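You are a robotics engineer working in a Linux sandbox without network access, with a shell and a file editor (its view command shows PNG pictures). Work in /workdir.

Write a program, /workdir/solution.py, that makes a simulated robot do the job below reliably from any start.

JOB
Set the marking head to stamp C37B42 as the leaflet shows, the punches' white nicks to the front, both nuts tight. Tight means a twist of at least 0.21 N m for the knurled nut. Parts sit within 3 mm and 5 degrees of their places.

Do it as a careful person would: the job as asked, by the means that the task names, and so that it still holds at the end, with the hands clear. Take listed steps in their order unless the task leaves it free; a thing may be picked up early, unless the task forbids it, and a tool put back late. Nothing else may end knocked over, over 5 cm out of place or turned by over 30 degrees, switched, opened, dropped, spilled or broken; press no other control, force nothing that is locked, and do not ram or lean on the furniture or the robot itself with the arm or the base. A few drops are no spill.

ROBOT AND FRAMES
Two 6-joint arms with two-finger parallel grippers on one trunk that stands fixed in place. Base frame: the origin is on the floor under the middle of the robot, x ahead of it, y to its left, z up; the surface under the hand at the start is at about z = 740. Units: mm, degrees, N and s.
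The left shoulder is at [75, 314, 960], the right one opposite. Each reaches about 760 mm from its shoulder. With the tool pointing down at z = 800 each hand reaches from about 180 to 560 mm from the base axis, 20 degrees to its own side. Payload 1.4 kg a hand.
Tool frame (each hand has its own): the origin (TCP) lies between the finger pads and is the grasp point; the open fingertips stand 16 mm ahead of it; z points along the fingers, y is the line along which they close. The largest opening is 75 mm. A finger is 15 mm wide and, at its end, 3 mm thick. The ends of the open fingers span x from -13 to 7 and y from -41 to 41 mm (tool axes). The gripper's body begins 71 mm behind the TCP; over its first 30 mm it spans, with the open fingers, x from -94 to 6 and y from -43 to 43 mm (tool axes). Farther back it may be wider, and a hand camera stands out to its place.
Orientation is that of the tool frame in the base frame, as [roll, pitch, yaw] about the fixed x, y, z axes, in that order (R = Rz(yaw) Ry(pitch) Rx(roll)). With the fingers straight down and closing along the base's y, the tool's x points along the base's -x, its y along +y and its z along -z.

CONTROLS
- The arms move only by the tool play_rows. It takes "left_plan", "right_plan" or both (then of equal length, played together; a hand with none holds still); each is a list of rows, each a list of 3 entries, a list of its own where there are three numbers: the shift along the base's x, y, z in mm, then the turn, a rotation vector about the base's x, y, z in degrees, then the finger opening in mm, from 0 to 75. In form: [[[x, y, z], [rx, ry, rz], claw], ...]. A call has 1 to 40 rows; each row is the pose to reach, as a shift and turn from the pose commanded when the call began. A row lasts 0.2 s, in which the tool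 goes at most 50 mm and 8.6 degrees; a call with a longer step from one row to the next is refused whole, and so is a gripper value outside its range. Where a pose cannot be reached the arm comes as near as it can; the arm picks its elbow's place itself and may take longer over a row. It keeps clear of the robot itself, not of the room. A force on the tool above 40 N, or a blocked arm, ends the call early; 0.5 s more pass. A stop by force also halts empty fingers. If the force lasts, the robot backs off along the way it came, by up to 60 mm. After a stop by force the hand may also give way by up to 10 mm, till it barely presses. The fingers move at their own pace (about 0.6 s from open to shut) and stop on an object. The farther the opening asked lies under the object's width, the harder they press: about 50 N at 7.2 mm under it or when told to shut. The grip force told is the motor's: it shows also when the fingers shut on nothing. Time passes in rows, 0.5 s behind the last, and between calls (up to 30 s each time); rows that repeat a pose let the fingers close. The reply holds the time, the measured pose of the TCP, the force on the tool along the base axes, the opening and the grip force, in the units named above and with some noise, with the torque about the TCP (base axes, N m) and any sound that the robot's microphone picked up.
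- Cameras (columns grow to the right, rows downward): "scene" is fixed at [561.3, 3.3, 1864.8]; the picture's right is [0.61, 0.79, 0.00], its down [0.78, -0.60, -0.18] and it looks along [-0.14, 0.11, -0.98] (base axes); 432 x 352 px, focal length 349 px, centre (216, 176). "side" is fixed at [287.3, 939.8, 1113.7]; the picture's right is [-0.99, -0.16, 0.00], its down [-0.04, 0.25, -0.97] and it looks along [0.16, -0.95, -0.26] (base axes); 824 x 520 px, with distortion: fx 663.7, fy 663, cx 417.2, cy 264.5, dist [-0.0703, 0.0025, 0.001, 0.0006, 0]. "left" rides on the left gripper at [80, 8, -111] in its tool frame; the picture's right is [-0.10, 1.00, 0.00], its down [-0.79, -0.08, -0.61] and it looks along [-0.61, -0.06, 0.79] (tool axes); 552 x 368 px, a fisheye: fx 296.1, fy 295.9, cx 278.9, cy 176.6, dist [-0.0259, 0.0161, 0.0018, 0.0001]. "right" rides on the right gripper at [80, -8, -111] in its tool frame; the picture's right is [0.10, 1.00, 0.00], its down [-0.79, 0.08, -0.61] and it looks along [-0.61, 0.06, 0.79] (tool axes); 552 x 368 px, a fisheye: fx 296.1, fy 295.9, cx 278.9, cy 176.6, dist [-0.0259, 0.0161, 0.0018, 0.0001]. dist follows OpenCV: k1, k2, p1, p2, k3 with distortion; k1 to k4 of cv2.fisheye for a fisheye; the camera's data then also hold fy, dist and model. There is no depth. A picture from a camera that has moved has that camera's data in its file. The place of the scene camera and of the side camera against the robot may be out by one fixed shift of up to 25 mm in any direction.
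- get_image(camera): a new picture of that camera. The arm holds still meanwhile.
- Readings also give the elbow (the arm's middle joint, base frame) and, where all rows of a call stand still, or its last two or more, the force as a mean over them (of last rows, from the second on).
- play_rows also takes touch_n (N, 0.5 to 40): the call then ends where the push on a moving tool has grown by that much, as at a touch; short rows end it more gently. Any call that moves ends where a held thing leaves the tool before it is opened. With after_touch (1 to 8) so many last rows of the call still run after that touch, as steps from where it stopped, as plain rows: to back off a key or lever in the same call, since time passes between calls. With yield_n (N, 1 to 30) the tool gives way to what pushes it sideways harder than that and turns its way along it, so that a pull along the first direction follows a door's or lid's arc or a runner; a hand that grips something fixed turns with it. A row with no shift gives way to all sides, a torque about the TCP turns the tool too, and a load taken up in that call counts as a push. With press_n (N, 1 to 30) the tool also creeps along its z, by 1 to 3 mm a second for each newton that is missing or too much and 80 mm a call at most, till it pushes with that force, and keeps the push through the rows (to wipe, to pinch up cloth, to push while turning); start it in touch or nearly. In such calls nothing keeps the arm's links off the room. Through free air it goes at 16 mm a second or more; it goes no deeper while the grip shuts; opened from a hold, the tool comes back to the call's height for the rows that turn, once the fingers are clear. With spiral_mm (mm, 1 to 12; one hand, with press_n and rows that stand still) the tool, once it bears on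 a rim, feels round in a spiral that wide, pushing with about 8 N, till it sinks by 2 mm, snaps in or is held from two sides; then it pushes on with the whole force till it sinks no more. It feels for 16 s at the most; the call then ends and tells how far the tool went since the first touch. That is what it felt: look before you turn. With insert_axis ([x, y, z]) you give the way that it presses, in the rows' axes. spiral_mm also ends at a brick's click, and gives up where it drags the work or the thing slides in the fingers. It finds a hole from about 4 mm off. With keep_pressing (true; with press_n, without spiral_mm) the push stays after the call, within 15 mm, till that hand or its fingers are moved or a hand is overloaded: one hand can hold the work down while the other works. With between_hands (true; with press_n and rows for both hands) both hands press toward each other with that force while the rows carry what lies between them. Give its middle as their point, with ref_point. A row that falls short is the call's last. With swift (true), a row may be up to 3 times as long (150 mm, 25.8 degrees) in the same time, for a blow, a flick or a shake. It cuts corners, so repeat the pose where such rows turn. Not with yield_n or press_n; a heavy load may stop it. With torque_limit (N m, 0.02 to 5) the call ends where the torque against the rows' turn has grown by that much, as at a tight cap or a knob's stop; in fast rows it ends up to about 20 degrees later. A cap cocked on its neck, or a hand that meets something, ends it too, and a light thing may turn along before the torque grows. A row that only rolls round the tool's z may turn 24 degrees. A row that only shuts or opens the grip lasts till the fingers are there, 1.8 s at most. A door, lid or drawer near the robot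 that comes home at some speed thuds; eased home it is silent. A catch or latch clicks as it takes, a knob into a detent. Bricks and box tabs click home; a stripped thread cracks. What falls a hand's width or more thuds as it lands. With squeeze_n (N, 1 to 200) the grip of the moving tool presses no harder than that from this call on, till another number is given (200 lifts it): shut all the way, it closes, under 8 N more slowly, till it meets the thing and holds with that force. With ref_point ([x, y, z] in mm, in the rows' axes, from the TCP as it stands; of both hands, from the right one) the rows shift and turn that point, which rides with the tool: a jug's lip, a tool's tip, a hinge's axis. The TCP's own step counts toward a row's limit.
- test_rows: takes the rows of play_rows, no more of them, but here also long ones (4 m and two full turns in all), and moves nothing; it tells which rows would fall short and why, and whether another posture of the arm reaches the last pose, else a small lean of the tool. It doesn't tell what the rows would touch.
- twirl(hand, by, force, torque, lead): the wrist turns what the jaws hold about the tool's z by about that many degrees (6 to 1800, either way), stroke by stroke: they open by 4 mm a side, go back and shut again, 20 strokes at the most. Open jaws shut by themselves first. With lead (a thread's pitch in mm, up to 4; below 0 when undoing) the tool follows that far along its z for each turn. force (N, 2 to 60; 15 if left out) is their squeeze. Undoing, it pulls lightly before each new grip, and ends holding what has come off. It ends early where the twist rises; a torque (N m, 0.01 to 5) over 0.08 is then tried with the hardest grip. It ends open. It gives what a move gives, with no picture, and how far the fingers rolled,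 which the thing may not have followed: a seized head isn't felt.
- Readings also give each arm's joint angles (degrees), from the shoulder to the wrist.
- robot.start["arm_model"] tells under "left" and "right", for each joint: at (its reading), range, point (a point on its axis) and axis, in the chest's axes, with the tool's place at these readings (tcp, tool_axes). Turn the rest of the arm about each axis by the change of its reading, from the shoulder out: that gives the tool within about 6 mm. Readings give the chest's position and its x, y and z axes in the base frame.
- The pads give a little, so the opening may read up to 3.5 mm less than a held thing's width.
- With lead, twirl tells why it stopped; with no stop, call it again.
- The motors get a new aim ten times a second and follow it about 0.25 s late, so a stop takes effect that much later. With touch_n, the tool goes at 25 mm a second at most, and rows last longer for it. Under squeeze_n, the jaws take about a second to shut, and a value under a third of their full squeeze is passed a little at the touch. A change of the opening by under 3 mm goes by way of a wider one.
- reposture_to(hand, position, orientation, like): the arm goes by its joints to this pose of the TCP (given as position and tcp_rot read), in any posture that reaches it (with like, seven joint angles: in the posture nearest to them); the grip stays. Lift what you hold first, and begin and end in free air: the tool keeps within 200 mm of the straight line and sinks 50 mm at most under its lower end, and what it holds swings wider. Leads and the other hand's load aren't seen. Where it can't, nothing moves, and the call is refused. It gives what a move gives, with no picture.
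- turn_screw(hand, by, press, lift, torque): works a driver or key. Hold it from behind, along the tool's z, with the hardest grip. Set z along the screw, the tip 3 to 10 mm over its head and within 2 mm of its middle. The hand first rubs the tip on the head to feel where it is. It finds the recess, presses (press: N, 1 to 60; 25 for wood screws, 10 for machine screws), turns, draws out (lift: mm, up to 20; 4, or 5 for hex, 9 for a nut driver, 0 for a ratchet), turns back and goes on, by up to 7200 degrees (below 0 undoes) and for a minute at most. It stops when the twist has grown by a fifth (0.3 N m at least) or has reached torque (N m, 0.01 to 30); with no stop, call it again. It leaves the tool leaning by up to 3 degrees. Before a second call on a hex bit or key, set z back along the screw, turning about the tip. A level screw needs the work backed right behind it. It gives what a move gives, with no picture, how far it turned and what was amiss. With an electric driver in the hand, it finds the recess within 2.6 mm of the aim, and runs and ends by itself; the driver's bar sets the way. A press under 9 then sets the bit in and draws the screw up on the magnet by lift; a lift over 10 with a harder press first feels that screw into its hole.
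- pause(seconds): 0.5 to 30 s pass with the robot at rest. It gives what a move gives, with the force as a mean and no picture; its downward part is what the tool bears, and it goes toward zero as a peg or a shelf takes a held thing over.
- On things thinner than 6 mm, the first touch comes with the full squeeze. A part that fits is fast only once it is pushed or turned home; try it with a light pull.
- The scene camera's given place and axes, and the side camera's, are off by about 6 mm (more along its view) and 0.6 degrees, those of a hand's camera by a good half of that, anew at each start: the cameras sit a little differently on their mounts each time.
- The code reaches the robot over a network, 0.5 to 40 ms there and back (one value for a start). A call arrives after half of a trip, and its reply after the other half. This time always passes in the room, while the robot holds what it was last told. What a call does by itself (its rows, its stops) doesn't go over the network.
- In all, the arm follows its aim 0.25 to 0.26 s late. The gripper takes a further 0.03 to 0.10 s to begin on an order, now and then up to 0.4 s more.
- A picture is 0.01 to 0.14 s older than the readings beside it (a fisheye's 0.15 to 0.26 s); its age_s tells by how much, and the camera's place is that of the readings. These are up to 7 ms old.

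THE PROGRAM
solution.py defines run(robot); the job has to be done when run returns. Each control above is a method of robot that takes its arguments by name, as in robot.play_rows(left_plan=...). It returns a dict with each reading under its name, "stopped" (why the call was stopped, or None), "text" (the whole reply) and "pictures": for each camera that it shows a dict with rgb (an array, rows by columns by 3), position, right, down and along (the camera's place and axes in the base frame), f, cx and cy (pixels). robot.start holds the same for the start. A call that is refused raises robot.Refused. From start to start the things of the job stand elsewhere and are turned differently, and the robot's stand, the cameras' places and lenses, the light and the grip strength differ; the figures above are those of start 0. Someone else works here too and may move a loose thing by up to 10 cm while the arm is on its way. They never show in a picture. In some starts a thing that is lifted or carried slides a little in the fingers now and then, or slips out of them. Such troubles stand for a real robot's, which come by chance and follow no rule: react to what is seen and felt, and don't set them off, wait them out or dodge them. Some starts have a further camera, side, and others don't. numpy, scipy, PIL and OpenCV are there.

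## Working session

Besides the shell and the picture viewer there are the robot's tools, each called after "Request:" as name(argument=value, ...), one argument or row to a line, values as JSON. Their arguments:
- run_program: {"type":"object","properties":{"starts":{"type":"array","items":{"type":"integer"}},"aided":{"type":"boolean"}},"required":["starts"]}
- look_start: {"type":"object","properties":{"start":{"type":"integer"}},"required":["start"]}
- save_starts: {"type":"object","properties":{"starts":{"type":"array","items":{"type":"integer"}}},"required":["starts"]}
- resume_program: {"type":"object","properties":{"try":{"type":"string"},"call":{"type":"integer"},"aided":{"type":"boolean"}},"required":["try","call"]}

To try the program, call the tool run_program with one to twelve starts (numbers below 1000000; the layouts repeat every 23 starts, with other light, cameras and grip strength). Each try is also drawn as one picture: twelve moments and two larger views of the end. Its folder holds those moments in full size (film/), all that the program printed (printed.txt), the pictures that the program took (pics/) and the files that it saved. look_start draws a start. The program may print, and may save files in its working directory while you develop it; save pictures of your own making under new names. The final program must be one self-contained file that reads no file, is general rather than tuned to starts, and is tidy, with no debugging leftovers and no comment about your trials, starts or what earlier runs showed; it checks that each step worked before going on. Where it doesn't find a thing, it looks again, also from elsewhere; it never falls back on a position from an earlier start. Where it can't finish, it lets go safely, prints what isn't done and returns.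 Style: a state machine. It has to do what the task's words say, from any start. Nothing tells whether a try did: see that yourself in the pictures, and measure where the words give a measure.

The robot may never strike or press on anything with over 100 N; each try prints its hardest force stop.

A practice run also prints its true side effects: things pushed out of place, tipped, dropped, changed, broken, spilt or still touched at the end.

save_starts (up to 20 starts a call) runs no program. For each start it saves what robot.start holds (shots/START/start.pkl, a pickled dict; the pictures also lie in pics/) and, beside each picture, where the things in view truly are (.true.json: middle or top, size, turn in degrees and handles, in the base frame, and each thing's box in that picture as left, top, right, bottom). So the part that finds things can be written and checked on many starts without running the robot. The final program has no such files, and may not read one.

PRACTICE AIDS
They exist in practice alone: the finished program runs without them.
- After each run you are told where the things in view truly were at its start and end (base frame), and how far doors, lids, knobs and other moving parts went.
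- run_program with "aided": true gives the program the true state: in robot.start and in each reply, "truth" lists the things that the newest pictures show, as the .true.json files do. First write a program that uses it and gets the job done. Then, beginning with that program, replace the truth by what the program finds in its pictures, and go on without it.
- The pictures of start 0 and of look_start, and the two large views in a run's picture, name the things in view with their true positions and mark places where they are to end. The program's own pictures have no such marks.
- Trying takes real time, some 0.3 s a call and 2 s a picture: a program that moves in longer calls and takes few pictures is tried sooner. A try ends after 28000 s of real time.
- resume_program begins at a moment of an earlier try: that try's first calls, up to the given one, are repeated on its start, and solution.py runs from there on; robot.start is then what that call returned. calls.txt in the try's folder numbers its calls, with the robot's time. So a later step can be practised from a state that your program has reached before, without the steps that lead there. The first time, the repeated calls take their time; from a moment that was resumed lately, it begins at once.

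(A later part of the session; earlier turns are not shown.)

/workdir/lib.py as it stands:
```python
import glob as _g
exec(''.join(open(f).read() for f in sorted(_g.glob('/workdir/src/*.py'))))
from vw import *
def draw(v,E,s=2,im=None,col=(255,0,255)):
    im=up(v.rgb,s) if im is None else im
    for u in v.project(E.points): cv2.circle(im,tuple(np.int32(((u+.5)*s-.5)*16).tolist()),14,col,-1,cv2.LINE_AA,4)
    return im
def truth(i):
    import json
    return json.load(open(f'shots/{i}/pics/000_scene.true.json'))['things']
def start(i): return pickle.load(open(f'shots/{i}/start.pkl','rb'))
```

```bash
cd /workdir && cat src/a_geom.py src/b_vision.py
```

```text
"""Sets the marking head: six punches, two sleeves, the stripper plate, two nuts.

The overhead camera gives rough places. The hand cameras then fit wire models of
the parts to their pictures, which also calibrates the soft arms. A state machine
(class Job) fetches and fits each part in the leaflet's order and checks each step.
Units are mm, degrees, N and N m; a pose is a 4 x 4 matrix.
"""
import itertools

import cv2
import numpy as np
from scipy.optimize import least_squares, linear_sum_assignment
from scipy.spatial.transform import Rotation

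cv2.setNumThreads(1)

# ---------------------------------------------------------------- geometry

EX, EY, EZ = np.eye(3)


def turn(axis, degrees):
    """Pose(s) turned about the x, y or z axis (0, 1, 2)."""
    angle = np.radians(np.asarray(degrees, float))
    out = np.zeros(angle.shape + (4, 4))
    j, k = (axis + 1) % 3, (axis + 2) % 3
    out[..., axis, axis] = out[..., 3, 3] = 1
    out[..., j, j] = out[..., k, k] = np.cos(angle)
    out[..., k, j] = np.sin(angle)
    out[..., j, k] = -out[..., k, j]
    return out


def shift(*xyz):
    """Pose(s) shifted by a vector, or by its three parts."""
    vector = np.asarray(xyz[0], float) if len(xyz) == 1 else np.stack(np.broadcast_arrays(*xyz), -1)
    out = np.zeros(vector.shape[:-1] + (4, 4)) + np.eye(4)
    out[..., :3, 3] = vector
    return out


def pose_of(six):
    """Pose(s) from a shift and a rotation vector."""
    six = np.asarray(six, float)
    out = shift(six[..., :3])
    out[..., :3, :3] = Rotation.from_rotvec(six[..., 3:], degrees=True).as_matrix()
    return out


def six_of(pose):
    spin = Rotation.from_matrix(pose[..., :3, :3]).as_rotvec(degrees=True)
    return np.concatenate([pose[..., :3, 3], spin], -1)


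def inverse(pose):
    out = pose.copy()
    out[..., :3, :3] = np.swapaxes(pose[..., :3, :3], -1, -2)
    out[..., :3, 3:] = -out[..., :3, :3] @ pose[..., :3, 3:]
    return out


def place_of(pose):
    return pose[..., :3, 3]


def apply(pose, points):
    return points @ np.swapaxes(pose[..., :3, :3], -1, -2) + pose[..., None, :3, 3]


def nudged(pose, six):
    """The pose shifted, and turned about its own origin, in the parent's axes."""
    six = np.asarray(six, float)
    out = pose_of(six) @ pose
    out[..., :3, 3] = place_of(pose) + six[..., :3]
    return out


def between(start, end):
    """The nudge that leads from one pose to another."""
    six = six_of(end @ inverse(start))
    six[..., :3] = place_of(end) - place_of(start)
    return six


def yaw_of(pose):
    return np.degrees(np.arctan2(pose[..., 1, 0], pose[..., 0, 0]))


def lean_of(pose):
    return np.degrees(np.arccos(np.clip(pose[..., 2, 2], -1, 1)))


def upright(pose):
    return shift(place_of(pose)) @ turn(2, yaw_of(pose))


def norm(vectors):
    return np.linalg.norm(vectors, axis=-1)


def unit(vectors):
    return vectors / (norm(vectors)[..., None] + 1e-12)


def lattice(*axes):
    return np.stack(np.meshgrid(*axes, indexing='ij'), -1).reshape(-1, len(axes)).astype(float)


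def span(reach, step):
    count = int(round(reach / step))
    return np.arange(-count, count + 1) * float(step)


# -------------------------------------------------------------- kinematics

SIDE = {'left': 1.0, 'right': -1.0}
JOINT_LOW = np.array([-148.0, -88, 2, -88, 2, -118])
JOINT_HIGH = np.array([173.0, 118, 175, 88, 178, 118])
UPPER_ARM = 264.0
FOREARM = np.array([245.0, 0, 60])
WRIST_LINK = 74.0
SHOULDER_OFFSET = 20.0
WRIST_TO_TOOL = np.array([44.0, 0, 166.3])
TOOL_DOWN = np.diag([-1.0, 1, -1, 1])


def shoulder(hand):
    return np.array([60, 300 * SIDE[hand], 960.0])


def links(hand, q):
    """The frames behind each of the six joints, and the tool's."""
    q, side = np.asarray(q, float), SIDE[hand]
    frames = [shift(shoulder(hand)) @ turn(2, -side * q[..., 0])]
    for step in (shift(SHOULDER_OFFSET, 0, 0) @ turn(1, q[..., 1]),
                 shift(0, 0, UPPER_ARM) @ turn(1, q[..., 2] - 90),
                 shift(FOREARM) @ turn(1, q[..., 3] - 90),
                 shift(0, 0, -WRIST_LINK) @ turn(0, side * (q[..., 4] - 90)),
                 turn(2, side * q[..., 5]),
                 TOOL_DOWN @ shift(WRIST_TO_TOOL)):
        frames.append(frames[-1] @ step)
    return frames


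def forward(hand, q):
    return links(hand, q)[-1]


def joint_axes(hand, q):
    """A point on each joint's axis, and its direction."""
    frames, side = links(hand, q), SIDE[hand]
    local = (-side * EZ, EY, EY, EY, side * EX, side * EZ)
    return (np.stack([place_of(frame) for frame in frames[:6]], -2),
            np.stack([frame[..., :3, :3] @ axis for frame, axis in zip(frames, local)], -2))


def solve_joints(hand, tool):
    """Joint angles for tool pose(s), and the arm's length left over (below 0: out of reach)."""
    side, forearm = SIDE[hand], norm(FOREARM)
    wrist = place_of(tool) - tool[..., :3, :3] @ WRIST_TO_TOOL - shoulder(hand)
    heading = np.degrees(np.arctan2(wrist[..., 1], wrist[..., 0]))
    rest = turn(2, -heading) @ tool @ TOOL_DOWN
    pitch = np.arctan2(rest[..., 0, 2], rest[..., 2, 2])
    roll = -np.arcsin(np.clip(rest[..., 1, 2], -1, 1))
    spin = np.arctan2(rest[..., 1, 0], rest[..., 1, 1])
    out = norm(wrist[..., :2]) - SHOULDER_OFFSET + WRIST_LINK * np.sin(pitch)
    up = wrist[..., 2] + WRIST_LINK * np.cos(pitch)
    length = np.hypot(out, up)
    bend = np.arccos(np.clip((length ** 2 - UPPER_ARM ** 2 - forearm ** 2) / (2 * UPPER_ARM * forearm), -1, 1))
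    second = np.degrees(np.arctan2(out, up) - np.arctan2(forearm * np.sin(bend), UPPER_ARM + forearm * np.cos(bend)))
    third = np.degrees(bend + np.arctan2(FOREARM[2], FOREARM[0]))
    q = np.stack([-side * heading, second, third, np.degrees(pitch) - second - third + 180,
                  90 + side * np.degrees(roll), side * np.degrees(spin)], -1)
    return q, UPPER_ARM + forearm - length


# ------------------------------------------------------------------ vision

ANY, DARK, LIGHT, RED, BLUE, YELLOW = range(6)
TINTS = np.array([[0, 0, 0], [-1, 0, 0], [1, 0, 0], [0, 1, 0], [0, 0, -1], [0, 0.5, 0.87]], float)
GLARE = 0.58  # pixels by which a bright area spreads over a black one


class Edges:
    """Points on a model's edges, with the edge's direction, the way to its inner side and that side's tint."""

    def __init__(self, points, along, inward, tint, weight=1.0):
        self.points = np.asarray(points, float)
        self.along, self.inward = (np.broadcast_to(v, self.points.shape) for v in (along, inward))
        self.tint, self.weight = (np.broadcast_to(v, len(self.points)) for v in (tint, weight))

    def fields(self):
        return self.points, self.along, self.inward, self.tint, self.weight

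    def __len__(self):
        return len(self.points)

    def __getitem__(self, chosen):
        return Edges(*(field[chosen] for field in self.fields()))

    def moved(self, pose):
        axes = pose[:3, :3].T
        return Edges(apply(pose, self.points), self.along @ axes, self.inward @ axes, self.tint, self.weight)


def joined(parts):
    return Edges(*(np.concatenate(fields) for fields in zip(*(part.fields() for part in parts))))


def line(start, end, count, inward, tint, weight=1.0):
    start, end = np.array(start, float), np.array(end, float)
    share = (np.arange(count)[:, None] + 0.8) / (count + 0.6)
    return Edges(start + share * (end - start), unit(end - start), inward, tint, weight)


def rectangle(half_x, half_y, z, counts, tint, weight=1.0):
    sides = []
    for s in (-1, 1):
        sides.append(line((-half_x, s * half_y, z), (half_x, s * half_y, z), counts[0], -s * EY, tint, weight))
        sides.append(line((s * half_x, -half_y, z), (s * half_x, half_y, z), counts[1], -s * EX, tint, weight))
    return joined(sides)


def circle(radius, z, count, tint, weight=1.0):
    outward = turn(2, np.arange(count) * 360 / count)[:, :3, 0]
    return Edges(radius * outward + z * EZ, np.cross(EZ, outward), -outward, tint, weight)


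def box_edges(half_x, half_y, low, high, counts, tint, eye, crease=0.5):
    """A box as seen from eye: its outline with the tint inside, its creases with a smaller weight."""
    middle, half = (low + high) / 2 * EZ, np.array([half_x, half_y, (high - low) / 2])
    axes, parts = np.eye(3), []
    for i, a, b in itertools.product(range(3), (-1, 1), (-1, 1)):
        j, k = (i + 1) % 3, (i + 2) % 3
        faces = int(a * (eye - middle)[j] > half[j]) + int(b * (eye - middle)[k] > half[k])
        centre = middle + a * half[j] * axes[j] + b * half[k] * axes[k]
        if faces == 1 or (faces == 2 and crease):
            parts.append(line(centre - half[i] * axes[i], centre + half[i] * axes[i], counts[i],
                              -a * axes[j] - b * axes[k], *((tint, 1.0) if faces == 1 else (ANY, crease))))
    return joined(parts)


def flanks(radius, low, high, count, tint, eye, weight=1.0):
    """The two straight sides of an upright cylinder as seen from eye."""
    toward = unit(eye * [1, 1, 0])
    ratio = min(radius / norm(eye[:2]), 0.99)
    sides = [ratio * toward + s * np.sqrt(1 - ratio ** 2) * np.cross(EZ, toward) for s in (-1, 1)]
    return joined([line(radius * out + low * EZ, radius * out + high * EZ, count, -out, tint, weight)
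                   for out in sides])


class Solid:
    """A box, or with rounded a cylinder, standing on the xy plane of its pose."""

    def __init__(self, pose, half_x, half_y, low, high, rounded=False):
        self.pose = pose @ shift(0, 0, (low + high) / 2)
        self.back = inverse(self.pose)
        self.half = np.array([half_x, half_y, (high - low) / 2])
        self.rounded = rounded

    def distance(self, points):
        local = np.abs(points @ self.back[:3, :3].T + self.back[:3, 3])
        if self.rounded:
            beyond = np.stack([norm(local[..., :2]), local[..., 2]], -1) - self.half[1:]
        else:
            beyond = local - self.half
        return norm(np.maximum(beyond, 0)) + np.minimum(beyond.max(-1), 0)

    def hides(self, eye, points, margin=-0.3):
        start = apply(self.back, eye[None])[0]
        way = apply(self.back, points) - start + 1e-9
        half = self.half + margin
        one, two = (-half - start) / way, (half - start) / way
        enter, leave = np.minimum(one, two).max(1), np.maximum(one, two).min(1)
        if self.rounded:
            square = (way[:, :2] ** 2).sum(1)
            nearest = -(way[:, :2] @ start[:2]) / square
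            depth = np.sqrt(np.maximum(nearest ** 2 - (start[:2] @ start[:2] - half[0] ** 2) / square, 0))
            enter, leave = np.maximum(enter, nearest - depth), np.minimum(leave, nearest + depth)
        return (enter < leave) & (enter < 1) & (leave > 0)


def sample(image, pixels):
    pixels = np.asarray(pixels, np.float32)
    values = cv2.remap(image, pixels.reshape(len(pixels), -1, 2), None, cv2.INTER_LINEAR)
    return values.reshape(pixels.shape[:-1] + image.shape[2:])


class Fit:
    """A model's pose, the share of its visible edges found there, their number, and the pose's information."""

    def __init__(self, pose, share=0.0, count=0, information=None):
        self.pose, self.share, self.count, self.information = pose, share, count, information

    def good(self, share=0.6, count=20):
        return self.share >= share and self.count >= count


class View:
    """A picture with its lens and the camera's pose."""

    def __init__(self, picture):
        self.rgb = np.asarray(picture['rgb'], np.uint8)
        self.focal = np.array([picture['f'], picture.get('fy', picture['f'])])
        self.centre = np.array([picture['cx'], picture['cy']]) - 0.5
        self.fisheye = picture.get('model') == 'fisheye'
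        self.bend = np.asarray(picture.get('dist', np.zeros(5)), float)
        self.pose = shift(picture['position'])
        axes = np.transpose([picture['right'], picture['down'], picture['along']])
        self.pose[:3, :3] = Rotation.from_matrix(axes).as_matrix()
        smooth = cv2.GaussianBlur(self.rgb.astype(np.float32) / 255, (0, 0), 0.6)
        self.lab = cv2.cvtColor(smooth, cv2.COLOR_RGB2Lab)
        self.free = np.zeros(self.rgb.shape[:2], np.uint8)
        self.free[3:-3, 3:-3] = 255
        self.maps = {}

    def project(self, points):
        local = (points - place_of(self.pose)) @ self.pose[:3, :3]
        flat, k = local[..., :2], self.bend
        if self.fisheye:
            radius = np.hypot(flat[..., :1], flat[..., 1:]) + 1e-9
            angle = np.minimum(np.arctan2(radius, local[..., 2:]), 1.6)
            square = angle * angle
            flat = flat * (angle * (1 + square * (k[0] + square * (k[1] + square * (k[2] + square * k[3])))) / radius)
        else:
            flat = flat / np.maximum(local[..., 2:], 1)
            square = np.minimum((flat * flat).sum(-1, keepdims=True), 2)
            flat = flat * (1 + square * (k[0] + square * k[1]))
        return flat * self.focal + self.centre

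    def eye(self, pose):
        """The camera's place in a model's frame."""
        return place_of(inverse(pose) @ self.pose)

    def shows(self, points, solids=()):
        seen = sample(self.free, self.project(points)) > 250
        for solid in solids:
            seen &= ~solid.hides(place_of(self.pose), points)
        return seen

    def flat(self, image, pose, xs, ys):
        """The image as it lies on the xy plane of a pose; rows go with ys, columns with xs."""
        points = lattice(ys, xs, [0])[:, [1, 0, 2]]
        return sample(image, self.project(apply(pose, points)).reshape(len(ys), len(xs), 2))

    def trace(self, edges):
        """Where edge points fall in the picture, and their normals toward the inner side."""
        pixels = self.project(edges.points)
        along = unit(self.project(edges.points + 0.1 * edges.along) - pixels)
        normals = along[:, ::-1] * [1, -1]
        inward = ((self.project(edges.points + 0.1 * edges.inward) - pixels) * normals).sum(1, keepdims=True)
        return pixels, np.where(inward < 0, -normals, normals)

    def seek(self, pixels, normals, tints, reach):
        """For each point, the offset along its normal of the likeliest edge, and that edge's contrast."""
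        steps = span(reach + 1, 0.5)
        across = pixels[:, None] + steps[:, None] * normals[:, None]
        along = (normals[:, ::-1] * [1, -1])[:, None]
        profile = sum(sample(self.lab, across + k * along) for k in (-1.5, -0.5, 0.5, 1.5)) / 4
        slope = profile[:, 2:] - profile[:, :-2]
        contrast = norm(slope) * 60 / (profile[..., :1].mean(1) + 20)
        agrees = np.einsum('nsc,nc->ns', slope, TINTS[tints]) >= 0.15 * norm(slope) * (tints != ANY)[:, None]
        agrees &= sample(self.free, across[:, 1:-1]) > 250
        before, here, after = contrast[:, :-2], contrast[:, 1:-1], contrast[:, 2:]
        peak = (here >= before) & (here > after) & (here > 1.3) & agrees[:, 1:-1]
        offsets = steps[2:-2] + 0.25 * (before - after) / np.minimum(before - 2 * here + after, -1e-6)
        best = (peak * np.sqrt(here) / (1 + (1.5 * steps[2:-2] / reach) ** 2)).argmax(1)
        rows = np.arange(len(pixels))
        outer, inner = (profile[rows, (best + 2 + k).clip(0, len(steps) - 1), 0] for k in (-4, 4))
        glare = GLARE * (inner - outer) / (inner + outer + 1)
        return (offsets[rows, best] + glare) * peak[rows, best], (here * peak)[rows, best]

    def fit(self, model, pose, spread, solids=(), reaches=(5, 3, 2), prior=None):
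        """Moves a model onto the picture's edges. spread: how far it may be from prior, as a nudge."""
        prior = pose if prior is None else prior
        stiffness = np.diag(1 / np.square(np.asarray(spread, float)))
        for reach in reaches:
            edges = model(self.eye(pose))
            edges = edges[self.shows(apply(pose, edges.points), solids)]
            if len(edges) < 6:
                return Fit(pose)
            placed = edges.moved(pose)
            pixels, normals = self.trace(placed)
            offsets, contrast = self.seek(pixels, normals, edges.tint, reach)
            slide = np.einsum('nak,nk->na', self.project(placed.points[:, None] + 0.1 * np.eye(3))
                              - pixels[:, None], normals) / 0.1
            slopes = np.hstack([slide, np.radians(np.cross(placed.points - place_of(pose), slide))])
            trust = edges.weight * np.minimum(contrast / 5, 1) / 0.6 ** 2
            step, away = np.zeros(6), between(prior, pose)
            for scale in np.geomspace(reach, 0.25 * reach, 6):
                weights = trust / (1 + ((offsets - slopes @ step) / scale) ** 2 / 2) ** 2
                information = slopes.T * weights @ slopes
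                step = np.linalg.solve(information + stiffness, slopes.T * weights @ offsets - stiffness @ away)
            pose = nudged(pose, step)
        found = (contrast > 0) & (np.abs(offsets - slopes @ step) < 0.9)
        return Fit(pose, np.average(found, weights=edges.weight), len(edges), information)

    def edge_maps(self, blur):
        """For eight directions of the normal: how near each pixel is to such an edge, less the local clutter."""
        if blur not in self.maps:
            smooth = cv2.GaussianBlur(self.lab, (0, 0), 0.9)
            gain = (60 / (smooth[..., :1] + 20)) / 8
            dx, dy = (cv2.Sobel(smooth, cv2.CV_32F, *order) * gain for order in ((1, 0), (0, 1)))
            xx, yy, xy = (dx * dx).sum(2), (dy * dy).sum(2), (dx * dy).sum(2)
            angle, size = np.arctan2(2 * xy, xx - yy) / 2, np.sqrt(xx + yy) * 100
            ridge = cv2.Canny(np.int16(size * np.cos(angle)), np.int16(size * np.sin(angle)), 80, 140, L2gradient=True)
            maps = []
            for k in range(8):
                chosen = (ridge > 0) & (self.free > 0) & (np.abs(np.sin(angle - k * np.pi / 8)) < 0.34)
                near = np.exp(-0.5 * (cv2.distanceTransform(np.uint8(~chosen), cv2.DIST_L2, 3).clip(0, 9 * blur) / blur) ** 2)
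                maps.append((near - 0.6 * cv2.blur(near, (41, 41))) * (self.free > 0))
            self.maps[blur] = np.float32(maps)
        return self.maps[blur]

    def search(self, model, pose, nudges, spread, solids=(), blur=2.5, tries=4):
        """Tries the model at each nudge of pose, fits it from the likeliest ones and gives the best fit."""
        edges = model(self.eye(pose))
        edges = edges[np.linspace(0, len(edges) - 1, min(len(edges), 130)).astype(int)]
        normals = self.trace(edges.moved(pose))[1]
        direction = np.round(np.arctan2(normals[:, 1], normals[:, 0]) * 8 / np.pi).astype(int) % 8
        maps, poses, scores = self.edge_maps(blur), nudged(pose, nudges), []
        limit = np.array(self.free.shape[::-1]) - 1
        for first in range(0, len(poses), 500):
            pixels = (self.project(apply(poses[first:first + 500], edges.points)) + 0.5).astype(int).clip(0, limit)
            scores.append(maps[direction, pixels[..., 1], pixels[..., 0]] @ edges.weight)
        scores = np.concatenate(scores)
        marks = self.project(apply(poses, edges.points[::len(edges) // 5]))
        fits = []
        for _ in range(tries):
            best = scores.argmax()
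            fits.append(self.fit(model, poses[best], spread, solids, (2 * blur + 1, 4, 3, 2)))
            scores[norm(marks - marks[best]).mean(1) < 2.5 * blur] = -np.inf
        most = max(fit.count for fit in fits)
        return max(fits, key=lambda fit: fit.share * (fit.count / (most + 1)) ** 0.3)
```

```bash
cd /workdir && cat src/c_parts.py show.py zoom.py scene_test.py off.py
```

```text
# --------------------------------------------------------------- the parts
# A part's frame lies in the middle of its underside, x along its length to the
# robot's right, y away from the robot. Models take the camera's place in that frame.

CODE = 'C37B42'
TABLE = 740.0
HEAD_TOP = 65.9
POCKET_DEPTH = 20.0
POCKETS = [shift((2.5 - i) * 19.6, 0, HEAD_TOP) for i in range(len(CODE))]  # from right to left
STUDS = [shift(82, 0, HEAD_TOP), shift(-82, 0, HEAD_TOP)]
STUD_HEIGHT = 33.2
BLOCK_DEPTH = 12.0
BLOCK_PLACES = [shift(x, y, 8) for y in (-26, 26) for x in span(80, 40)]
REST_HEIGHT = 14.0
PUNCH_HEIGHT, SLEEVE_HEIGHT, PLATE_HEIGHT, NUT_HEIGHT = 44.0, 16.0, 8.0, 14.6
LEAFLET_LEAN = turn(0, 60)


def unhidden(edges, kind, eye):
    hidden = [solid.hides(eye, edges.points) for solid in solids_of(kind, np.eye(4))]
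    return edges[~np.any(hidden, axis=0)]


def head_model(eye, filled=0):
    parts = [box_edges(98, 26, 34.4, HEAD_TOP, (24, 8, 4), ANY, eye),
             box_edges(74.3, 60, 0, 11.6, (14, 12, 2), BLUE, eye)]
    parts += [rectangle(8.4, 10.4, 0, (4, 4), DARK).moved(pocket) for pocket in POCKETS[filled:]]
    parts += [flanks(4, 0, 29, 8, ANY, eye - place_of(stud)).moved(stud) for stud in STUDS]
    return unhidden(joined(parts), 'head', eye)


def block_model(eye):
    return joined([box_edges(105, 55, 0, 20, (24, 12, 3), YELLOW, eye)]
                  + [rectangle(10, 12, BLOCK_DEPTH, (4, 3), DARK).moved(place) for place in BLOCK_PLACES])


def punch_model(eye):
    body = box_edges(8, 10, 0, 39, (5, 3, 14), DARK, eye, crease=0)
    return joined([body[body.points[:, 2] < 38.9],
                   line((-7, -10, 35.1), (7, -10, 35.1), 5, EZ, LIGHT),
                   line((-7, -10, 37.9), (7, -10, 37.9), 5, -EZ, LIGHT)])


def plate_model(eye):
    return joined([box_edges(98, 24, 0, PLATE_HEIGHT, (30, 8, 1), YELLOW, eye, crease=0.3),
                   rectangle(58.8, 12, PLATE_HEIGHT, (20, 4), ANY)]
                  + [circle(4.5, PLATE_HEIGHT, 12, DARK).moved(shift(x, 0, 0)) for x in (-82, 82)])


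def ring_model(eye, radius, bore, low, high, bevel, tint):
    top, foot = circle(radius - bevel, high, 36, tint), circle(radius, low, 36, tint)
    near = top.inward @ unit(eye * [1, 1, 0]) < 0
    return joined([top[~near], circle(radius - bevel, high, 36, ANY, 0.5)[near], foot[near],
                   circle(bore, high, 14, DARK), flanks(radius, low, high - bevel, 7, tint, eye)])


def sleeve_model(eye):
    return ring_model(eye, 11, 4.4, 0, SLEEVE_HEIGHT, 0, RED)


def nut_model(eye):
    return ring_model(eye, 14.7, 4.25, 5.5, NUT_HEIGHT, 1.0, ANY)


def leaflet_model(eye):
    return rectangle(210, 150, 0, (50, 36), LIGHT).moved(LEAFLET_LEAN @ shift(0, 150, 0))


MODELS = {'head': head_model, 'block': block_model, 'punch': punch_model, 'plate': plate_model,
          'sleeve': sleeve_model, 'nut': nut_model, 'leaflet': leaflet_model}


def solids_of(kind, pose):
    if kind == 'head':
        return ([Solid(pose, 98, 26, 34.4, HEAD_TOP), Solid(pose, 74.3, 60, 0, 11.6), Solid(pose, 22, 22, 0, 40, True)]
                + [Solid(pose @ stud, 4, 4, -2, STUD_HEIGHT, True) for stud in STUDS])
    if kind == 'rest':
        return [Solid(pose, 74, 6, 0, 8)] + [Solid(pose @ shift(x, 0, 0), 6, 36, 0, REST_HEIGHT) for x in (-68, 68)]
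    if kind == 'leaflet':
        return [Solid(pose @ LEAFLET_LEAN @ shift(0, 150, 0), 210, 150, -40, 0),
                Solid(pose @ shift(0, 100, 0), 210, 100, -10, 3)]
    sizes = {'block': (105, 55, 0, 20), 'punch': (8, 10, 0, 43), 'plate': (98, 24, 0, PLATE_HEIGHT),
             'sleeve': (11, 11, 0, SLEEVE_HEIGHT, True), 'nut': (15, 15, 3, NUT_HEIGHT, True)}
    return [Solid(pose, *sizes[kind])]


# --------------------------------------------------- finding parts on the bench

BENCH_X, BENCH_Y = (220, 860), (-620, 540)


def lying(kind, x, y, yaw=-90.0):
    return shift(x, y, TABLE + REST_HEIGHT * (kind == 'plate')) @ turn(2, yaw)


class BenchMap:
    """A view spread out on the bench, with its colours as log ratios to the bench's own."""

    def __init__(self, view, height, step, solids):
        self.step = step
        self.xs, self.ys = np.arange(*BENCH_X, step), np.arange(*BENCH_Y, step)
        seen = [view.shows(lattice(self.xs, [y], [TABLE + height]), solids) for y in self.ys[::2]]
        self.seen = np.repeat(seen, 2, axis=0)[:len(self.ys)]
        colour = np.log(view.flat(np.float32(view.rgb), shift(0, 0, TABLE + height), self.xs, self.ys) + 12)
        greenish = self.seen & (2 * colour[..., 1] - colour[..., 0] - colour[..., 2] > 0.06)
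        colour -= np.median(colour[greenish] if greenish.any() else colour.reshape(-1, 3), axis=0)
        self.light = colour.mean(2)
        self.red, self.blue = colour[..., 0] - colour[..., 1], colour[..., 2] - colour[..., 1]

    def response(self, image, inside, around):
        return cv2.filter2D(np.float32(image), -1, np.float32(inside / inside.sum() - around / around.sum()))

    def bar_response(self, image, half_x, half_y, yaw):
        x, y = np.meshgrid(*[span(135, self.step)] * 2)
        local = np.abs(np.stack([x, y], -1) @ turn(2, yaw)[:2, :2])
        beyond = (local - [half_x, half_y]).max(-1)
        return self.response(image * self.seen, beyond < 0, (beyond > 3) & (beyond < 15))

    def disc_response(self, image, inner, outer):
        radius = np.hypot(*np.meshgrid(*[span(max(inner + outer), self.step)] * 2))
        return self.response(image, *((radius >= low) & (radius <= high) for low, high in (inner, outer)))

    def peaks(self, response, least, apart, count):
        response = np.where(self.seen, response, -np.inf)
        for _ in range(count):
            row, column = np.unravel_index(response.argmax(), response.shape)
            if response[row, column] < least:
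                return
            yield row, column
            response[np.hypot(self.ys[:, None] - self.ys[row], self.xs - self.xs[column]) < apart] = -np.inf


def ramp(values, low, high):
    return np.clip((values - low) / (high - low), 0, 1)


LYING_SPREAD = (15, 15, 0.5, 0.2, 0.2, 8)


def spot_leaflet(view):
    fit = view.search(leaflet_model, lying('leaflet', 780, -30),
                      lattice(span(140, 10), span(300, 12), [0], [0], [0], span(24, 3)), LYING_SPREAD, tries=8)
    return fit.pose if fit.good(0.4, 40) else None


def spot_bar(view, kind, solids):
    """The pose of the head, the block or the plate anywhere on the bench, or None."""
    bench = BenchMap(view, 18, 4, solids)
    if kind == 'head':
        image, half = ramp(bench.blue, 0.12, 0.3), (80, 64)
    elif kind == 'block':
        image, half = ramp(bench.red, 0.12, 0.28) * (bench.blue < 0.1), (105, 55)
    else:
        image, half = ramp(bench.red - bench.blue, 0.2, 0.7) * ramp(-bench.blue, 0.05, 0.3), (98, 24)
    yaws = np.arange(-175, 0, 10)
    responses = np.array([bench.bar_response(image, *half, yaw) for yaw in yaws])
    nudges = lattice(span(24, 4), span(24, 4), [0], [0], [0], span(24 if kind == 'head' else 9, 3))
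    best, best_merit = None, 0.0
    for row, column in bench.peaks(responses.max(0), 0.1, 70, 3):
        guess = lying(kind, bench.xs[column], bench.ys[row], yaws[responses[:, row, column].argmax()])
        fit = view.search(MODELS[kind], guess, nudges, LYING_SPREAD, solids, blur=1.5)
        merit = fit.share * responses[:, row, column].max()
        if fit.good(0.35, 40) and merit > best_merit:
            best, best_merit = upright(fit.pose), merit
    return best


def spot_rings(view, kind, solids):
    """The poses of what looks like sleeves or nuts anywhere on the bench, the likeliest first."""
    bench = BenchMap(view, 13, 2, solids)
    bare = cv2.blur(np.float32(np.hypot(bench.red, bench.blue) < 0.09), (31, 31))
    if kind == 'sleeve':
        redness = ramp(bench.red + np.minimum(bench.blue, 0), 0.15, 0.6)
        response, least = bench.disc_response(redness, (0, 10), (17, 24)), 0.15
    else:
        grey = bench.disc_response((bench.red + bench.blue).clip(-0.3, 0.3), (0, 13), (19, 26))
        coloured = cv2.blur(np.abs(bench.red - bench.blue), (11, 11))
        hole = bench.disc_response(bench.light, (7, 11), (0, 3.5))
        response, least = np.sqrt(grey.clip(0) * hole.clip(0, 0.5)) * (coloured < 0.25), 0.06
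    return [lying(kind, bench.xs[column], bench.ys[row])
            for row, column in bench.peaks(response * ramp(bare, 0.08, 0.36), least, 24, 4)]


def spot(view, kind, solids):
    """The poses at which a view shows things of a kind, the likeliest first."""
    if kind in ('sleeve', 'nut'):
        return spot_rings(view, kind, solids)
    pose = spot_leaflet(view) if kind == 'leaflet' else None if kind == 'punch' else spot_bar(view, kind, solids)
    return [] if pose is None else [pose]


# ------------------------------------------------------------ reading punches

SIGNS = '1234578BCH'
LABEL = shift(0, -10, 27.9) @ turn(0, 90)  # on a punch's front, below the nick
LABEL_CORNERS = np.array([[-5, -6, 0], [5, -6, 0], [5, 6, 0], [-5, 6, 0]], float)


def sign_template(sign):
    """A sign in bold strokes, two pixels to the mm."""
    canvas = np.zeros((160, 160), np.uint8)
    cv2.putText(canvas, sign, (20, 130), cv2.FONT_HERSHEY_SIMPLEX, 4, 255, 18)
    if sign == '1':
        cv2.line(canvas, (38, 130), (90, 130), 255, 18)
    x, y, width, height = cv2.boundingRect(canvas)
    size = 22 if sign.isalpha() else 18, 25
    strokes = cv2.resize(np.float32(canvas[y:y + height, x:x + width]), size, interpolation=cv2.INTER_AREA)
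    return cv2.GaussianBlur(np.pad(strokes, 1), (0, 0), 1.2, borderType=cv2.BORDER_CONSTANT)


def sign_scores(view, pose, solids):
    """How much a punch's label looks like each of the signs; all 0 where it is hidden."""
    if not view.shows(apply(pose @ LABEL, LABEL_CORNERS), solids).all():
        return np.zeros(len(SIGNS))
    patch = view.flat(np.float32(view.rgb.min(2)), pose @ LABEL, span(8, 0.5), -span(9, 0.5))
    return np.array([cv2.matchTemplate(patch, sign_template(sign), cv2.TM_CCOEFF_NORMED).max() for sign in SIGNS])


import sys
from vw import *
def show(run,ns,cols=3,s=1.1,box=None,marks=True,out='pics/a.png',g=.8):
    ims=[];cache={}
    for n in ns:
        r,n=n if isinstance(n,tuple) else (run,n)
        if r not in cache: cache[r]=pickle.load(open(f'runs/{r}/log.pkl','rb'))[1]
        im=gam(up(cv2.imread(f'runs/{r}/v/{n}.png')[...,::-1],s),g).copy()
        last={f[1]:f for f in cache[r] if f[0]==n}
        for f,col in zip(last.values() if marks else[],[(255,0,255),(0,255,0),(0,255,255),(255,255,0),(255,128,0)]*3):
            for u in f[6]: cv2.circle(im,tuple(np.int32(((u+.5)*s-.5)*16).tolist()),12,col,-1,cv2.LINE_AA,4)
        im=flip(im)
        if box: im=im[int(box[1]*s):int(box[3]*s),int(box[0]*s):int(box[2]*s)]
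        ims.append(im)
    grid(ims,cols,out,labels=ns)
from vw import *
def zoom(items,name,cols=4,s=5,half=(45,40),marks=True,g=.8,out='pics/a.png'):
    ims=[];cache={}
    for r,n in items:
        if r not in cache: cache[r]=pickle.load(open(f'runs/{r}/log.pkl','rb'))[1]
        f=[f for f in cache[r] if f[0]==n and name in f[1]][-1]
        c=f[6].mean(0)
        for m in ([0,1] if marks==2 else [marks]):
            M=np.array([[-s,0,s*(c[0]+half[0])],[0,-s,s*(c[1]+half[1])]],float)
            im=gam(cv2.warpAffine(cv2.imread(f'runs/{r}/v/{n}.png')[...,::-1],M,(int(2*s*half[0]),int(2*s*half[1])),flags=cv2.INTER_CUBIC),g).copy()
            if m:
                for u in f[6]: cv2.circle(im,tuple(np.int32((M@np.r_[u,1])*16).tolist()),16,(255,0,255),-1,cv2.LINE_AA,4)
            ims.append(im)
    grid(ims,cols,out,labels=[f'{r[9:]}:{n}' for r,n in items for _ in range(2 if marks==2 else 1)])
from lib import *
import time,sys
out={};t0=time.time()
for i in range(int(sys.argv[1]),int(sys.argv[2])):
    v=View(start(i)['pictures']['scene']);T=truth(i);N={t['name']:t for t in T}
    r={'leaflet':spot_leaflet(v)};S=solids_of('leaflet',r['leaflet']) if r['leaflet'] is not None else []
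    for k in('head','block','plate'):
        r[k]=spot_bar(v,k,S)
        if r[k] is not None:S+=solids_of(k,r[k])
    if r['plate'] is not None:S+=solids_of('rest',r['plate']@shift(0,0,-14))
    b=(np.array(N['letter b punch']['centre'])+N['figure three punch']['centre'])[:2]/2
    eb=r['block'][:2,3]-b;ep=r['plate'][:2,3]-N['stripper plate']['centre'][:2] if r['plate'] is not None else eb*np.nan;e=np.nanmean([eb,ep],0)
    s=''
    for k,n in(('sleeve','buffer sleeve'),('nut','knurled nut')):
        s+=f' {k[0]}'+str([int(min(norm(p[:2,3]-e-t['centre'][:2]) for t in T if t['name']==n)) for p in spot_rings(v,k,S)])
    f=lambda p:None if p is None else np.int_(np.round(np.r_[p[:2,3]-e,yaw_of(p)]))
    out[i]=dict(head=f(r['head']),leaflet=f(r['leaflet']))
    print(i,'H',f(r['head']),'L',f(r['leaflet']),eb.round(),ep.round(),int(yaw_of(r['block'])-N['letter b punch']['yaw']),s)
print(time.time()-t0);pickle.dump(out,open('scene.pkl','wb'))
from lib import *
class R0:
    def __init__(s,st): s.start=st
def frames(run):
    "list of (n, hand, view(with pose as used), arm-reading reply, fits)"
    L,F=pickle.load(open(f'runs/{run}/log.pkl','rb')); last=None; out=[]
    for n,name,k,o in L:
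        if 'left_position' in o: last=o
        if name=='get_image' and k['camera'] in SIDE and last is not None:
            h=k['camera']; p=dict(o['pictures'][h]); p['rgb']=cv2.imread(f'runs/{run}/v/{n}.png')[...,::-1]
            out.append((n,h,p,last,[f for f in F if f[0]==n],o.get('truth')))
    return out
def mounts(run):
    L,F=pickle.load(open(f'runs/{run}/log.pkl','rb')); i=int(run.split('start')[1]); st=start(i) if i<40 else None; out={}
    for n,name,k,o in [l for l in L if l[1]=='get_image'][:2]:
        h=k['camera']; a=Arm(R0(st),h); p=dict(o['pictures'][h]); p['rgb']=cv2.imread(f'runs/{run}/v/{n}.png')[...,::-1]
        a.find_mount(View(p)); out[h]=a.mount
    return out
```

Request:
run_program(
  starts=[0,1,2,3],
  aided=true,
)

```text
start 0: the program ran to its end; ended at 66 s after 50 calls; force stops 0; side effects: none; picture: runs/017_start0/film.png
truly, at the start (base frame, mm): letter c punch middle [440.0, 279.0, 770.0], turned -78.0 degrees; figure three punch middle [483.0, 329.0, 770.0], turned -78.0 degrees; figure seven punch middle [416.0, 397.0, 770.0], turned -78.0 degrees; letter b punch middle [432.0, 319.0, 770.0], turned -78.0 degrees; figure four punch middle [491.0, 290.0, 770.0], turned -78.0 degrees; figure two punch middle [475.0, 368.0, 770.0], turned -78.0 degrees; stripper plate middle [611.0, -155.0, 758.0], turned -75.0 degrees; buffer sleeve middle [689.0, 67.0, 748.0], turned -163.0 degrees; buffer sleeve middle [600.0, 47.0, 748.0], turned 27.0 degrees; knurled nut middle [520.0, -105.0, 747.0], turned 92.0 degrees; knurled nut middle [492.0, -273.0, 747.0], turned -55.0 degrees; figure eight punch middle [424.0, 358.0, 770.0], turned -78.0 degrees; figure one punch middle [467.0, 407.0, 770.0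], turned -78.0 degrees; type block middle [458.0, 324.0, 750.0], turned -78.0 degrees; letter h punch middle [448.0, 240.0, 770.0], turned -78.0 degrees; figure five punch middle [499.0, 251.0, 770.0], turned -78.0 degrees
truly, at the end (base frame, mm): letter c punch middle [440.0, 279.0, 770.0], turned -78.0 degrees; figure three punch middle [483.0, 329.0, 770.0], turned -78.0 degrees; figure seven punch middle [416.0, 397.0, 770.0], turned -78.0 degrees; letter b punch middle [432.0, 319.0, 770.0], turned -78.0 degrees; figure four punch middle [491.0, 290.0, 770.0], turned -78.0 degrees; figure two punch middle [475.0, 368.0, 770.0], turned -78.0 degrees; stripper plate middle [611.0, -155.0, 758.0], turned -75.0 degrees; buffer sleeve middle [689.0, 67.0, 748.0], turned -163.0 degrees; buffer sleeve middle [600.0, 47.0, 748.0], turned 27.0 degrees; knurled nut middle [520.0, -105.0, 747.0], turned 92.0 degrees; knurled nut middle [492.0, -273.0, 747.0], turned -55.0 degrees; figure eight punch middle [424.0, 358.0, 770.0], turned -78.0 degrees; figure one punch middle [467.0, 407.0, 770.0], turned -78.0 degrees; type block middle [458.0, 324.0, 750.0], turned -78.0 degrees; letter h punch middle [448.0, 240.0, 770.0], turned -78.0 degrees; figure five punch middle [499.0, 251.0, 770.0], turned -78.0 degrees
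Setback: the right arm stopped: stopped in row 4 (right hand): the arm was blocked; the commanded pose is now the measured one.
Setback: the right arm stopped: stopped in row 29 (right hand): the arm was blocked (forearm on something outside); the commanded pose is now the measured one.
Setback: the right arm stopped: stopped in row 3 (right hand): the arm was blocked; the commanded pose is now the measured one.
Setback: the right arm stopped: stopped in row 3 (right hand): the arm was blocked; the commanded pose is now the measured one.
Setback: the right arm stopped: stopped in row 4 (right hand): the arm was blocked; the commanded pose is now the measured one.
Setback: the right arm stopped: stopped in row 4 (right hand): the arm was blocked; the commanded pose is now the measured one.
Setback: the right arm stopped: stopped in row 4 (right hand): the arm was blocked; the commanded pose is now the measured one.
Setback: the right arm stopped: stopped in row 4 (right hand): the arm was blocked; the commanded pose is now the measured one.
Setback: the right arm stopped: stopped in row 3 (right hand): the arm was blocked; the commanded pose is now the measured one.
Not done: punch C, punch 3, punch 7, punch B, punch 4, punch 2, sleeve, sleeve, plate, nut, nut.

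start 1: the program ran to its end; ended at 283 s after 172 calls; force stops 0; side effects: type is still touched; picture: runs/017_start1/film.png
truly, at the start (base frame, mm): letter c punch middle [556.0, 246.0, 770.0], turned -76.0 degrees; figure three punch middle [596.0, 298.0, 770.0], turned -76.0 degrees; figure seven punch middle [526.0, 363.0, 770.0], turned -76.0 degrees; letter b punch middle [546.0, 285.0, 770.0], turned -76.0 degrees; figure four punch middle [606.0, 259.0, 770.0], turned -76.0 degrees; figure two punch middle [587.0, 337.0, 770.0], turned -76.0 degrees; stripper plate middle [587.0, -274.0, 758.0], turned -89.0 degrees; buffer sleeve middle [400.0, -330.0, 748.0], turned -73.0 degrees; buffer sleeve middle [490.0, -121.0, 748.0], turned 62.0 degrees; knurled nut middle [423.0, -269.0, 747.0], turned 51.0 degrees; knurled nut middle [496.0, -240.0, 747.0], turned -66.0 degrees; figure eight punch middle [536.0, 324.0, 770.0], turned -76.0 degrees; figure one punch middle [577.0, 375.0, 770.0], turned -76.0 degrees; plate rest middle [587.0, -274.0, 747.0], turned -89.0 degrees; type block middle [571.0, 292.0, 750.0], turned -76.0 degrees
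truly, at the end (base frame, mm): letter c punch middle [505.0, -49.0, 808.0], turned -90.0 degrees; figure three punch middle [505.0, -29.0, 808.0], turned -90.0 degrees; figure seven punch middle [505.0, -9.0, 808.0], turned -90.0 degrees; letter b punch middle [505.0, 10.0, 808.0], turned -90.0 degrees; figure four punch middle [505.0, 29.0, 808.0], turned -90.0 degrees; figure two punch middle [494.0, 54.0, 848.0], turned -90.0 degrees; stripper plate middle [587.0, -274.0, 758.0], turned -89.0 degrees; buffer sleeve middle [400.0, -330.0, 748.0], turned -73.0 degrees; buffer sleeve middle [490.0, -121.0, 748.0], turned 62.0 degrees; knurled nut middle [423.0, -269.0, 747.0], turned 51.0 degrees; knurled nut middle [496.0, -240.0, 747.0], turned -66.0 degrees; letter h punch middle [565.0, 208.0, 770.0], turned -76.0 degrees; figure five punch middle [616.0, 220.0, 770.0], turned -76.0 degrees; type block middle [571.0, 292.0, 750.0], turned -76.0 degrees; figure eight punch middle [536.0, 324.0, 770.0], turned -76.0 degrees; leaflet middle [795.0, -110.0, 873.0], turned -95.0 degrees
Setback: the left arm cannot reach.
Setback: the left arm cannot reach.
Setback: the left arm cannot reach.
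Setback: the left arm cannot reach.
Setback: the left arm cannot reach.
Setback: the left arm cannot reach.
Setback: the left arm cannot reach.
Setback: the left arm cannot reach.
Setback: the left arm cannot reach.
Not done: punch 2, sleeve, sleeve, plate, nut, nut.

start 2: the program ran to its end; ended at 71 s after 51 calls; force stops 0; side effects: none; picture: runs/017_start2/film.png
truly, at the start (base frame, mm): letter c punch middle [411.0, 302.0, 770.0], turned -114.0 degrees; figure three punch middle [474.0, 317.0, 770.0], turned -114.0 degrees; figure seven punch middle [459.0, 412.0, 770.0], turned -114.0 degrees; letter b punch middle [427.0, 338.0, 770.0], turned -114.0 degrees; figure four punch middle [458.0, 281.0, 770.0], turned -114.0 degrees; figure two punch middle [491.0, 354.0, 770.0], turned -114.0 degrees; stripper plate middle [578.0, -98.0, 758.0], turned -85.0 degrees; buffer sleeve middle [404.0, 89.0, 748.0], turned -169.0 degrees; buffer sleeve middle [426.0, -34.0, 748.0], turned 23.0 degrees; knurled nut middle [409.0, -208.0, 747.0], turned -55.0 degrees; knurled nut middle [477.0, -284.0, 747.0], turned -113.0 degrees; letter h punch middle [394.0, 265.0, 770.0], turned -114.0 degrees; figure five punch middle [442.0, 244.0, 770.0], turned -114.0 degrees; type block middle [451.0, 328.0, 750.0], turned -114.0 degrees; figure eight punch middle [443.0, 375.0, 770.0], turned -114.0 degrees; figure one punch middle [507.0, 390.0, 770.0], turned -114.0 degrees
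truly, at the end (base frame, mm): letter c punch middle [411.0, 302.0, 770.0], turned -114.0 degrees; figure three punch middle [474.0, 317.0, 770.0], turned -114.0 degrees; figure seven punch middle [459.0, 412.0, 770.0], turned -114.0 degrees; letter b punch middle [427.0, 338.0, 770.0], turned -114.0 degrees; figure four punch middle [458.0, 281.0, 770.0], turned -114.0 degrees; figure two punch middle [491.0, 354.0, 770.0], turned -114.0 degrees; stripper plate middle [578.0, -98.0, 758.0], turned -85.0 degrees; buffer sleeve middle [404.0, 89.0, 748.0], turned -169.0 degrees; buffer sleeve middle [426.0, -34.0, 748.0], turned 23.0 degrees; knurled nut middle [409.0, -208.0, 747.0], turned -55.0 degrees; knurled nut middle [477.0, -284.0, 747.0], turned -113.0 degrees; figure eight punch middle [443.0, 375.0, 770.0], turned -114.0 degrees; letter h punch middle [394.0, 265.0, 770.0], turned -114.0 degrees; type block middle [451.0, 328.0, 750.0], turned -114.0 degrees; figure one punch middle [507.0, 390.0, 770.0], turned -114.0 degrees; figure five punch middle [442.0, 244.0, 770.0], turned -114.0 degrees
Setback: the right arm stopped: stopped in row 4 (right hand): the arm was blocked; the commanded pose is now the measured one.
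Setback: the right arm stopped: stopped in row 29 (right hand): the arm was blocked; the commanded pose is now the measured one.
Setback: the right arm stopped: stopped in row 3 (right hand): the arm was blocked (forearm on something outside); the commanded pose is now the measured one.
Setback: the right arm stopped: stopped in row 4 (right hand): the arm was blocked; the commanded pose is now the measured one.
Setback: the right arm stopped: stopped in row 3 (right hand): the arm was blocked; the commanded pose is now the measured one.
Setback: the right arm stopped: stopped in row 4 (right hand): the arm was blocked; the commanded pose is now the measured one.
Setback: the right arm stopped: stopped in row 4 (right hand): the arm was blocked; the commanded pose is now the measured one.
Setback: the right arm stopped: stopped in row 3 (right hand): the arm was blocked; the commanded pose is now the measured one.
Setback: the right arm stopped: stopped in row 4 (right hand): the arm was blocked; the commanded pose is now the measured one.
Not done: punch C, punch 3, punch 7, punch B, punch 4, punch 2, sleeve, sleeve, plate, nut, nut.

start 3: the program ran to its end; ended at 1011 s after 548 calls; force stops 0; side effects: none; picture: runs/017_start3/film.png
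truly, at the start (base frame, mm): letter c punch middle [475.0, 238.0, 770.0], turned -84.0 degrees; figure three punch middle [522.0, 283.0, 770.0], turned -84.0 degrees; figure seven punch middle [462.0, 357.0, 770.0], turned -84.0 degrees; letter b punch middle [470.0, 277.0, 770.0], turned -84.0 degrees; figure four punch middle [526.0, 243.0, 770.0], turned -84.0 degrees; figure two punch middle [518.0, 323.0, 770.0], turned -84.0 degrees; stripper plate middle [612.0, -180.0, 758.0], turned -75.0 degrees; buffer sleeve middle [731.0, -309.0, 748.0], turned 129.0 degrees; buffer sleeve middle [375.0, 60.0, 748.0], turned 55.0 degrees; knurled nut middle [432.0, -159.0, 747.0], turned -126.0 degrees; knurled nut middle [398.0, -230.0, 747.0], turned 15.0 degrees; figure eight punch middle [466.0, 317.0, 770.0], turned -84.0 degrees; figure one punch middle [514.0, 362.0, 770.0], turned -84.0 degrees; type block middle [496.0, 280.0, 750.0], turned -84.0 degrees
truly, at the end (base frame, mm): letter c punch middle [505.0, -49.0, 808.0], turned -90.0 degrees; figure three punch middle [505.0, -29.0, 808.0], turned -90.0 degrees; figure seven punch middle [505.0, -9.0, 808.0], turned -90.0 degrees; letter b punch middle [505.0, 10.0, 808.0], turned -89.0 degrees; figure four punch middle [505.0, 30.0, 808.0], turned -90.0 degrees; figure two punch middle [505.0, 49.0, 808.0], turned -90.0 degrees; stripper plate middle [505.0, 0.0, 826.0], turned -90.0 degrees; buffer sleeve middle [504.0, -82.0, 814.0], turned 158.0 degrees; buffer sleeve middle [504.0, 82.0, 814.0], turned 86.0 degrees; knurled nut middle [505.0, 82.0, 845.0], turned -117.0 degrees; knurled nut middle [505.0, -82.0, 837.0], turned 38.0 degrees; letter h punch middle [479.0, 198.0, 770.0], turned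 -84.0 degrees; figure five punch middle [531.0, 203.0, 770.0], turned -84.0 degrees; type block middle [496.0, 280.0, 750.0], turned -84.0 degrees; figure eight punch middle [466.0, 317.0, 770.0], turned -84.0 degrees; leaflet middle [801.0, 59.0, 873.0], turned -85.0 degrees
Setback: the nut is not where it was.
Setback: the nut is not seen on its stud.
Setback: the nut is not seen on its stud.
Setback: the nut is not seen on its stud.
Setback: the nut is not seen on its stud.
Setback: the nut is not seen on its stud.
Setback: the nut is not seen on its stud.
Setback: the nut is not seen on its stud.
Setback: the nut is not seen on its stud.
Not done: nut.
```

```bash
cd /workdir && ls runs | tail -5 && cut -c1-200 runs/017_start0/dev.txt | head -30; echo; cut -c1-200 runs/017_start1/dev.txt | tail -32
```

```text
016_start11
017_start0
017_start1
017_start2
017_start3
10 9s PRINT Setback: the right arm stopped: stopped in row 4 (right hand): the arm was blocked; the commanded pose is now the measured one.
17 22s head 1 [1.0 233] [497.4 98.0 739.0 0.01 0 -89.8]
21 27s head 2 [0.92 228] [497.2 97.7 736.8 0.27 0.03 -90.1]
22 34s PRINT Setback: the right arm stopped: stopped in row 29 (right hand): the arm was blocked (forearm on something outside); the commanded pose is now the measured one.
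26 39s PRINT Setback: the right arm stopped: stopped in row 3 (right hand): the arm was blocked; the commanded pose is now the measured one.
30 43s PRINT Setback: the right arm stopped: stopped in row 3 (right hand): the arm was blocked; the commanded pose is now the measured one.
34 48s PRINT Setback: the right arm stopped: stopped in row 4 (right hand): the arm was blocked; the commanded pose is now the measured one.
38 53s PRINT Setback: the right arm stopped: stopped in row 4 (right hand): the arm was blocked; the commanded pose is now the measured one.
42 57s PRINT Setback: the right arm stopped: stopped in row 4 (right hand): the arm was blocked; the commanded pose is now the measured one.
46 62s PRINT Setback: the right arm stopped: stopped in row 4 (right hand): the arm was blocked; the commanded pose is now the measured one.
50 66s PRINT Setback: the right arm stopped: stopped in row 3 (right hand): the arm was blocked; the commanded pose is now the measured one.
50 66s PRINT Not done: punch C, punch 3, punch 7, punch B, punch 4, punch 2, sleeve, sleeve, plate, nut, nut.
50 66s real 62 cpu 16 pics 13

112 181s locate block 18 0.99 171 [-0.1 -1.2 0.02 0.17 0.19 0.24]
116 187s locate block 5 0.96 152 [-0.19 0.15 -0.45 0.26 0.06 0.09]
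117 188s take [0.96 152] [544.0 285.7 742.9] error [0.13 0.27 0.59 -0.15 -0.03 -0.2] gap 15.2
122 198s look [0.97 166] part 0.84 32 [-0.13 0.12 0.11 -0.1 -0.1 -0.11] rel [0.98 -0.05 46.7 0.11 -0.15 -0.03]
125 202s look [0.95 163] part 0.81 32 [-0.02 0.03 0.02 -0.03 -0.06 -0.06] rel [-0.39 -0.98 26.0 -0.06 0.21 0.17]
126 205s feel 0 [-0.53 0.54 14.7 0.05 -0.1 0.3] depth 5.3
131 212s stands punch B 0.83 24 0.57
131 212s plan punch 4 left True lean 24.0 0 merit 0.96 0.94 [604.2 259.6 742.9] 14 0
135 219s locate block 18 0.99 111 [-0.69 0.21 -0.74 0.11 0.39 0.1]
139 224s locate block 5 0.97 140 [-0.34 -0.16 -0.29 0.21 0.36 -0.03]
140 226s take [0.97 140] [603.1 259.6 742.5] error [0.12 -1.0 1.6 0.12 -0.07 -0.11] gap 15.2
145 235s look [0.93 150] part 0.78 32 [0.08 0.07 0.09 -0.1 -0.06 -0.05] rel [0.24 -1.4 41.3 -0.15 0.2 -0.04]
148 239s look [0.92 143] part 0.84 32 [0.05 0.04 0.05 -0.07 -0.08 -0.06] rel [-0.62 0.08 27.2 -0.03 -0.02 0.09]
149 242s feel 0 [-0.79 -0.31 13.1 -0.11 0 0.14] depth 6.9
154 249s stands punch 4 0.83 24 1.0
154 249s plan punch 2 left True lean 18.0 0 merit 0.96 0.94 [583.6 337.2 742.5] 14 0
158 256s locate block 18 0.97 147 [-0.23 0.81 -0.79 0.29 0.46 -0.06]
162 262s locate block 5 0.99 162 [-0.32 -0.36 -0.24 0.26 0.34 -0.03]
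163 263s take [0.99 162] [583.0 337.4 742.5] error [1.9 0.08 -0.08 -0.15 0.26 -0.04] gap 15.4
168 273s SLID? 0.55 [0.15 0.14 0.13 -0.13 0.18 -0.11]
168 273s look [0.91 131] part 0.95 43 [0.41 9.1 -5.5 19.2 -1.2 -0.33] rel [0.48 0.04 46.2 0.01 0.09 0.35]
168 273s PRINT Setback: the left arm cannot reach.
170 278s PRINT Setback: the left arm cannot reach.
172 283s PRINT Setback: the left arm cannot reach.
172 283s PRINT Setback: the left arm cannot reach.
172 283s PRINT Setback: the left arm cannot reach.
172 283s PRINT Setback: the left arm cannot reach.
172 283s PRINT Setback: the left arm cannot reach.
172 283s PRINT Setback: the left arm cannot reach.
172 283s PRINT Setback: the left arm cannot reach.
172 283s PRINT Not done: punch 2, sleeve, sleeve, plate, nut, nut.
172 283s real 229 cpu 10 pics 38
```

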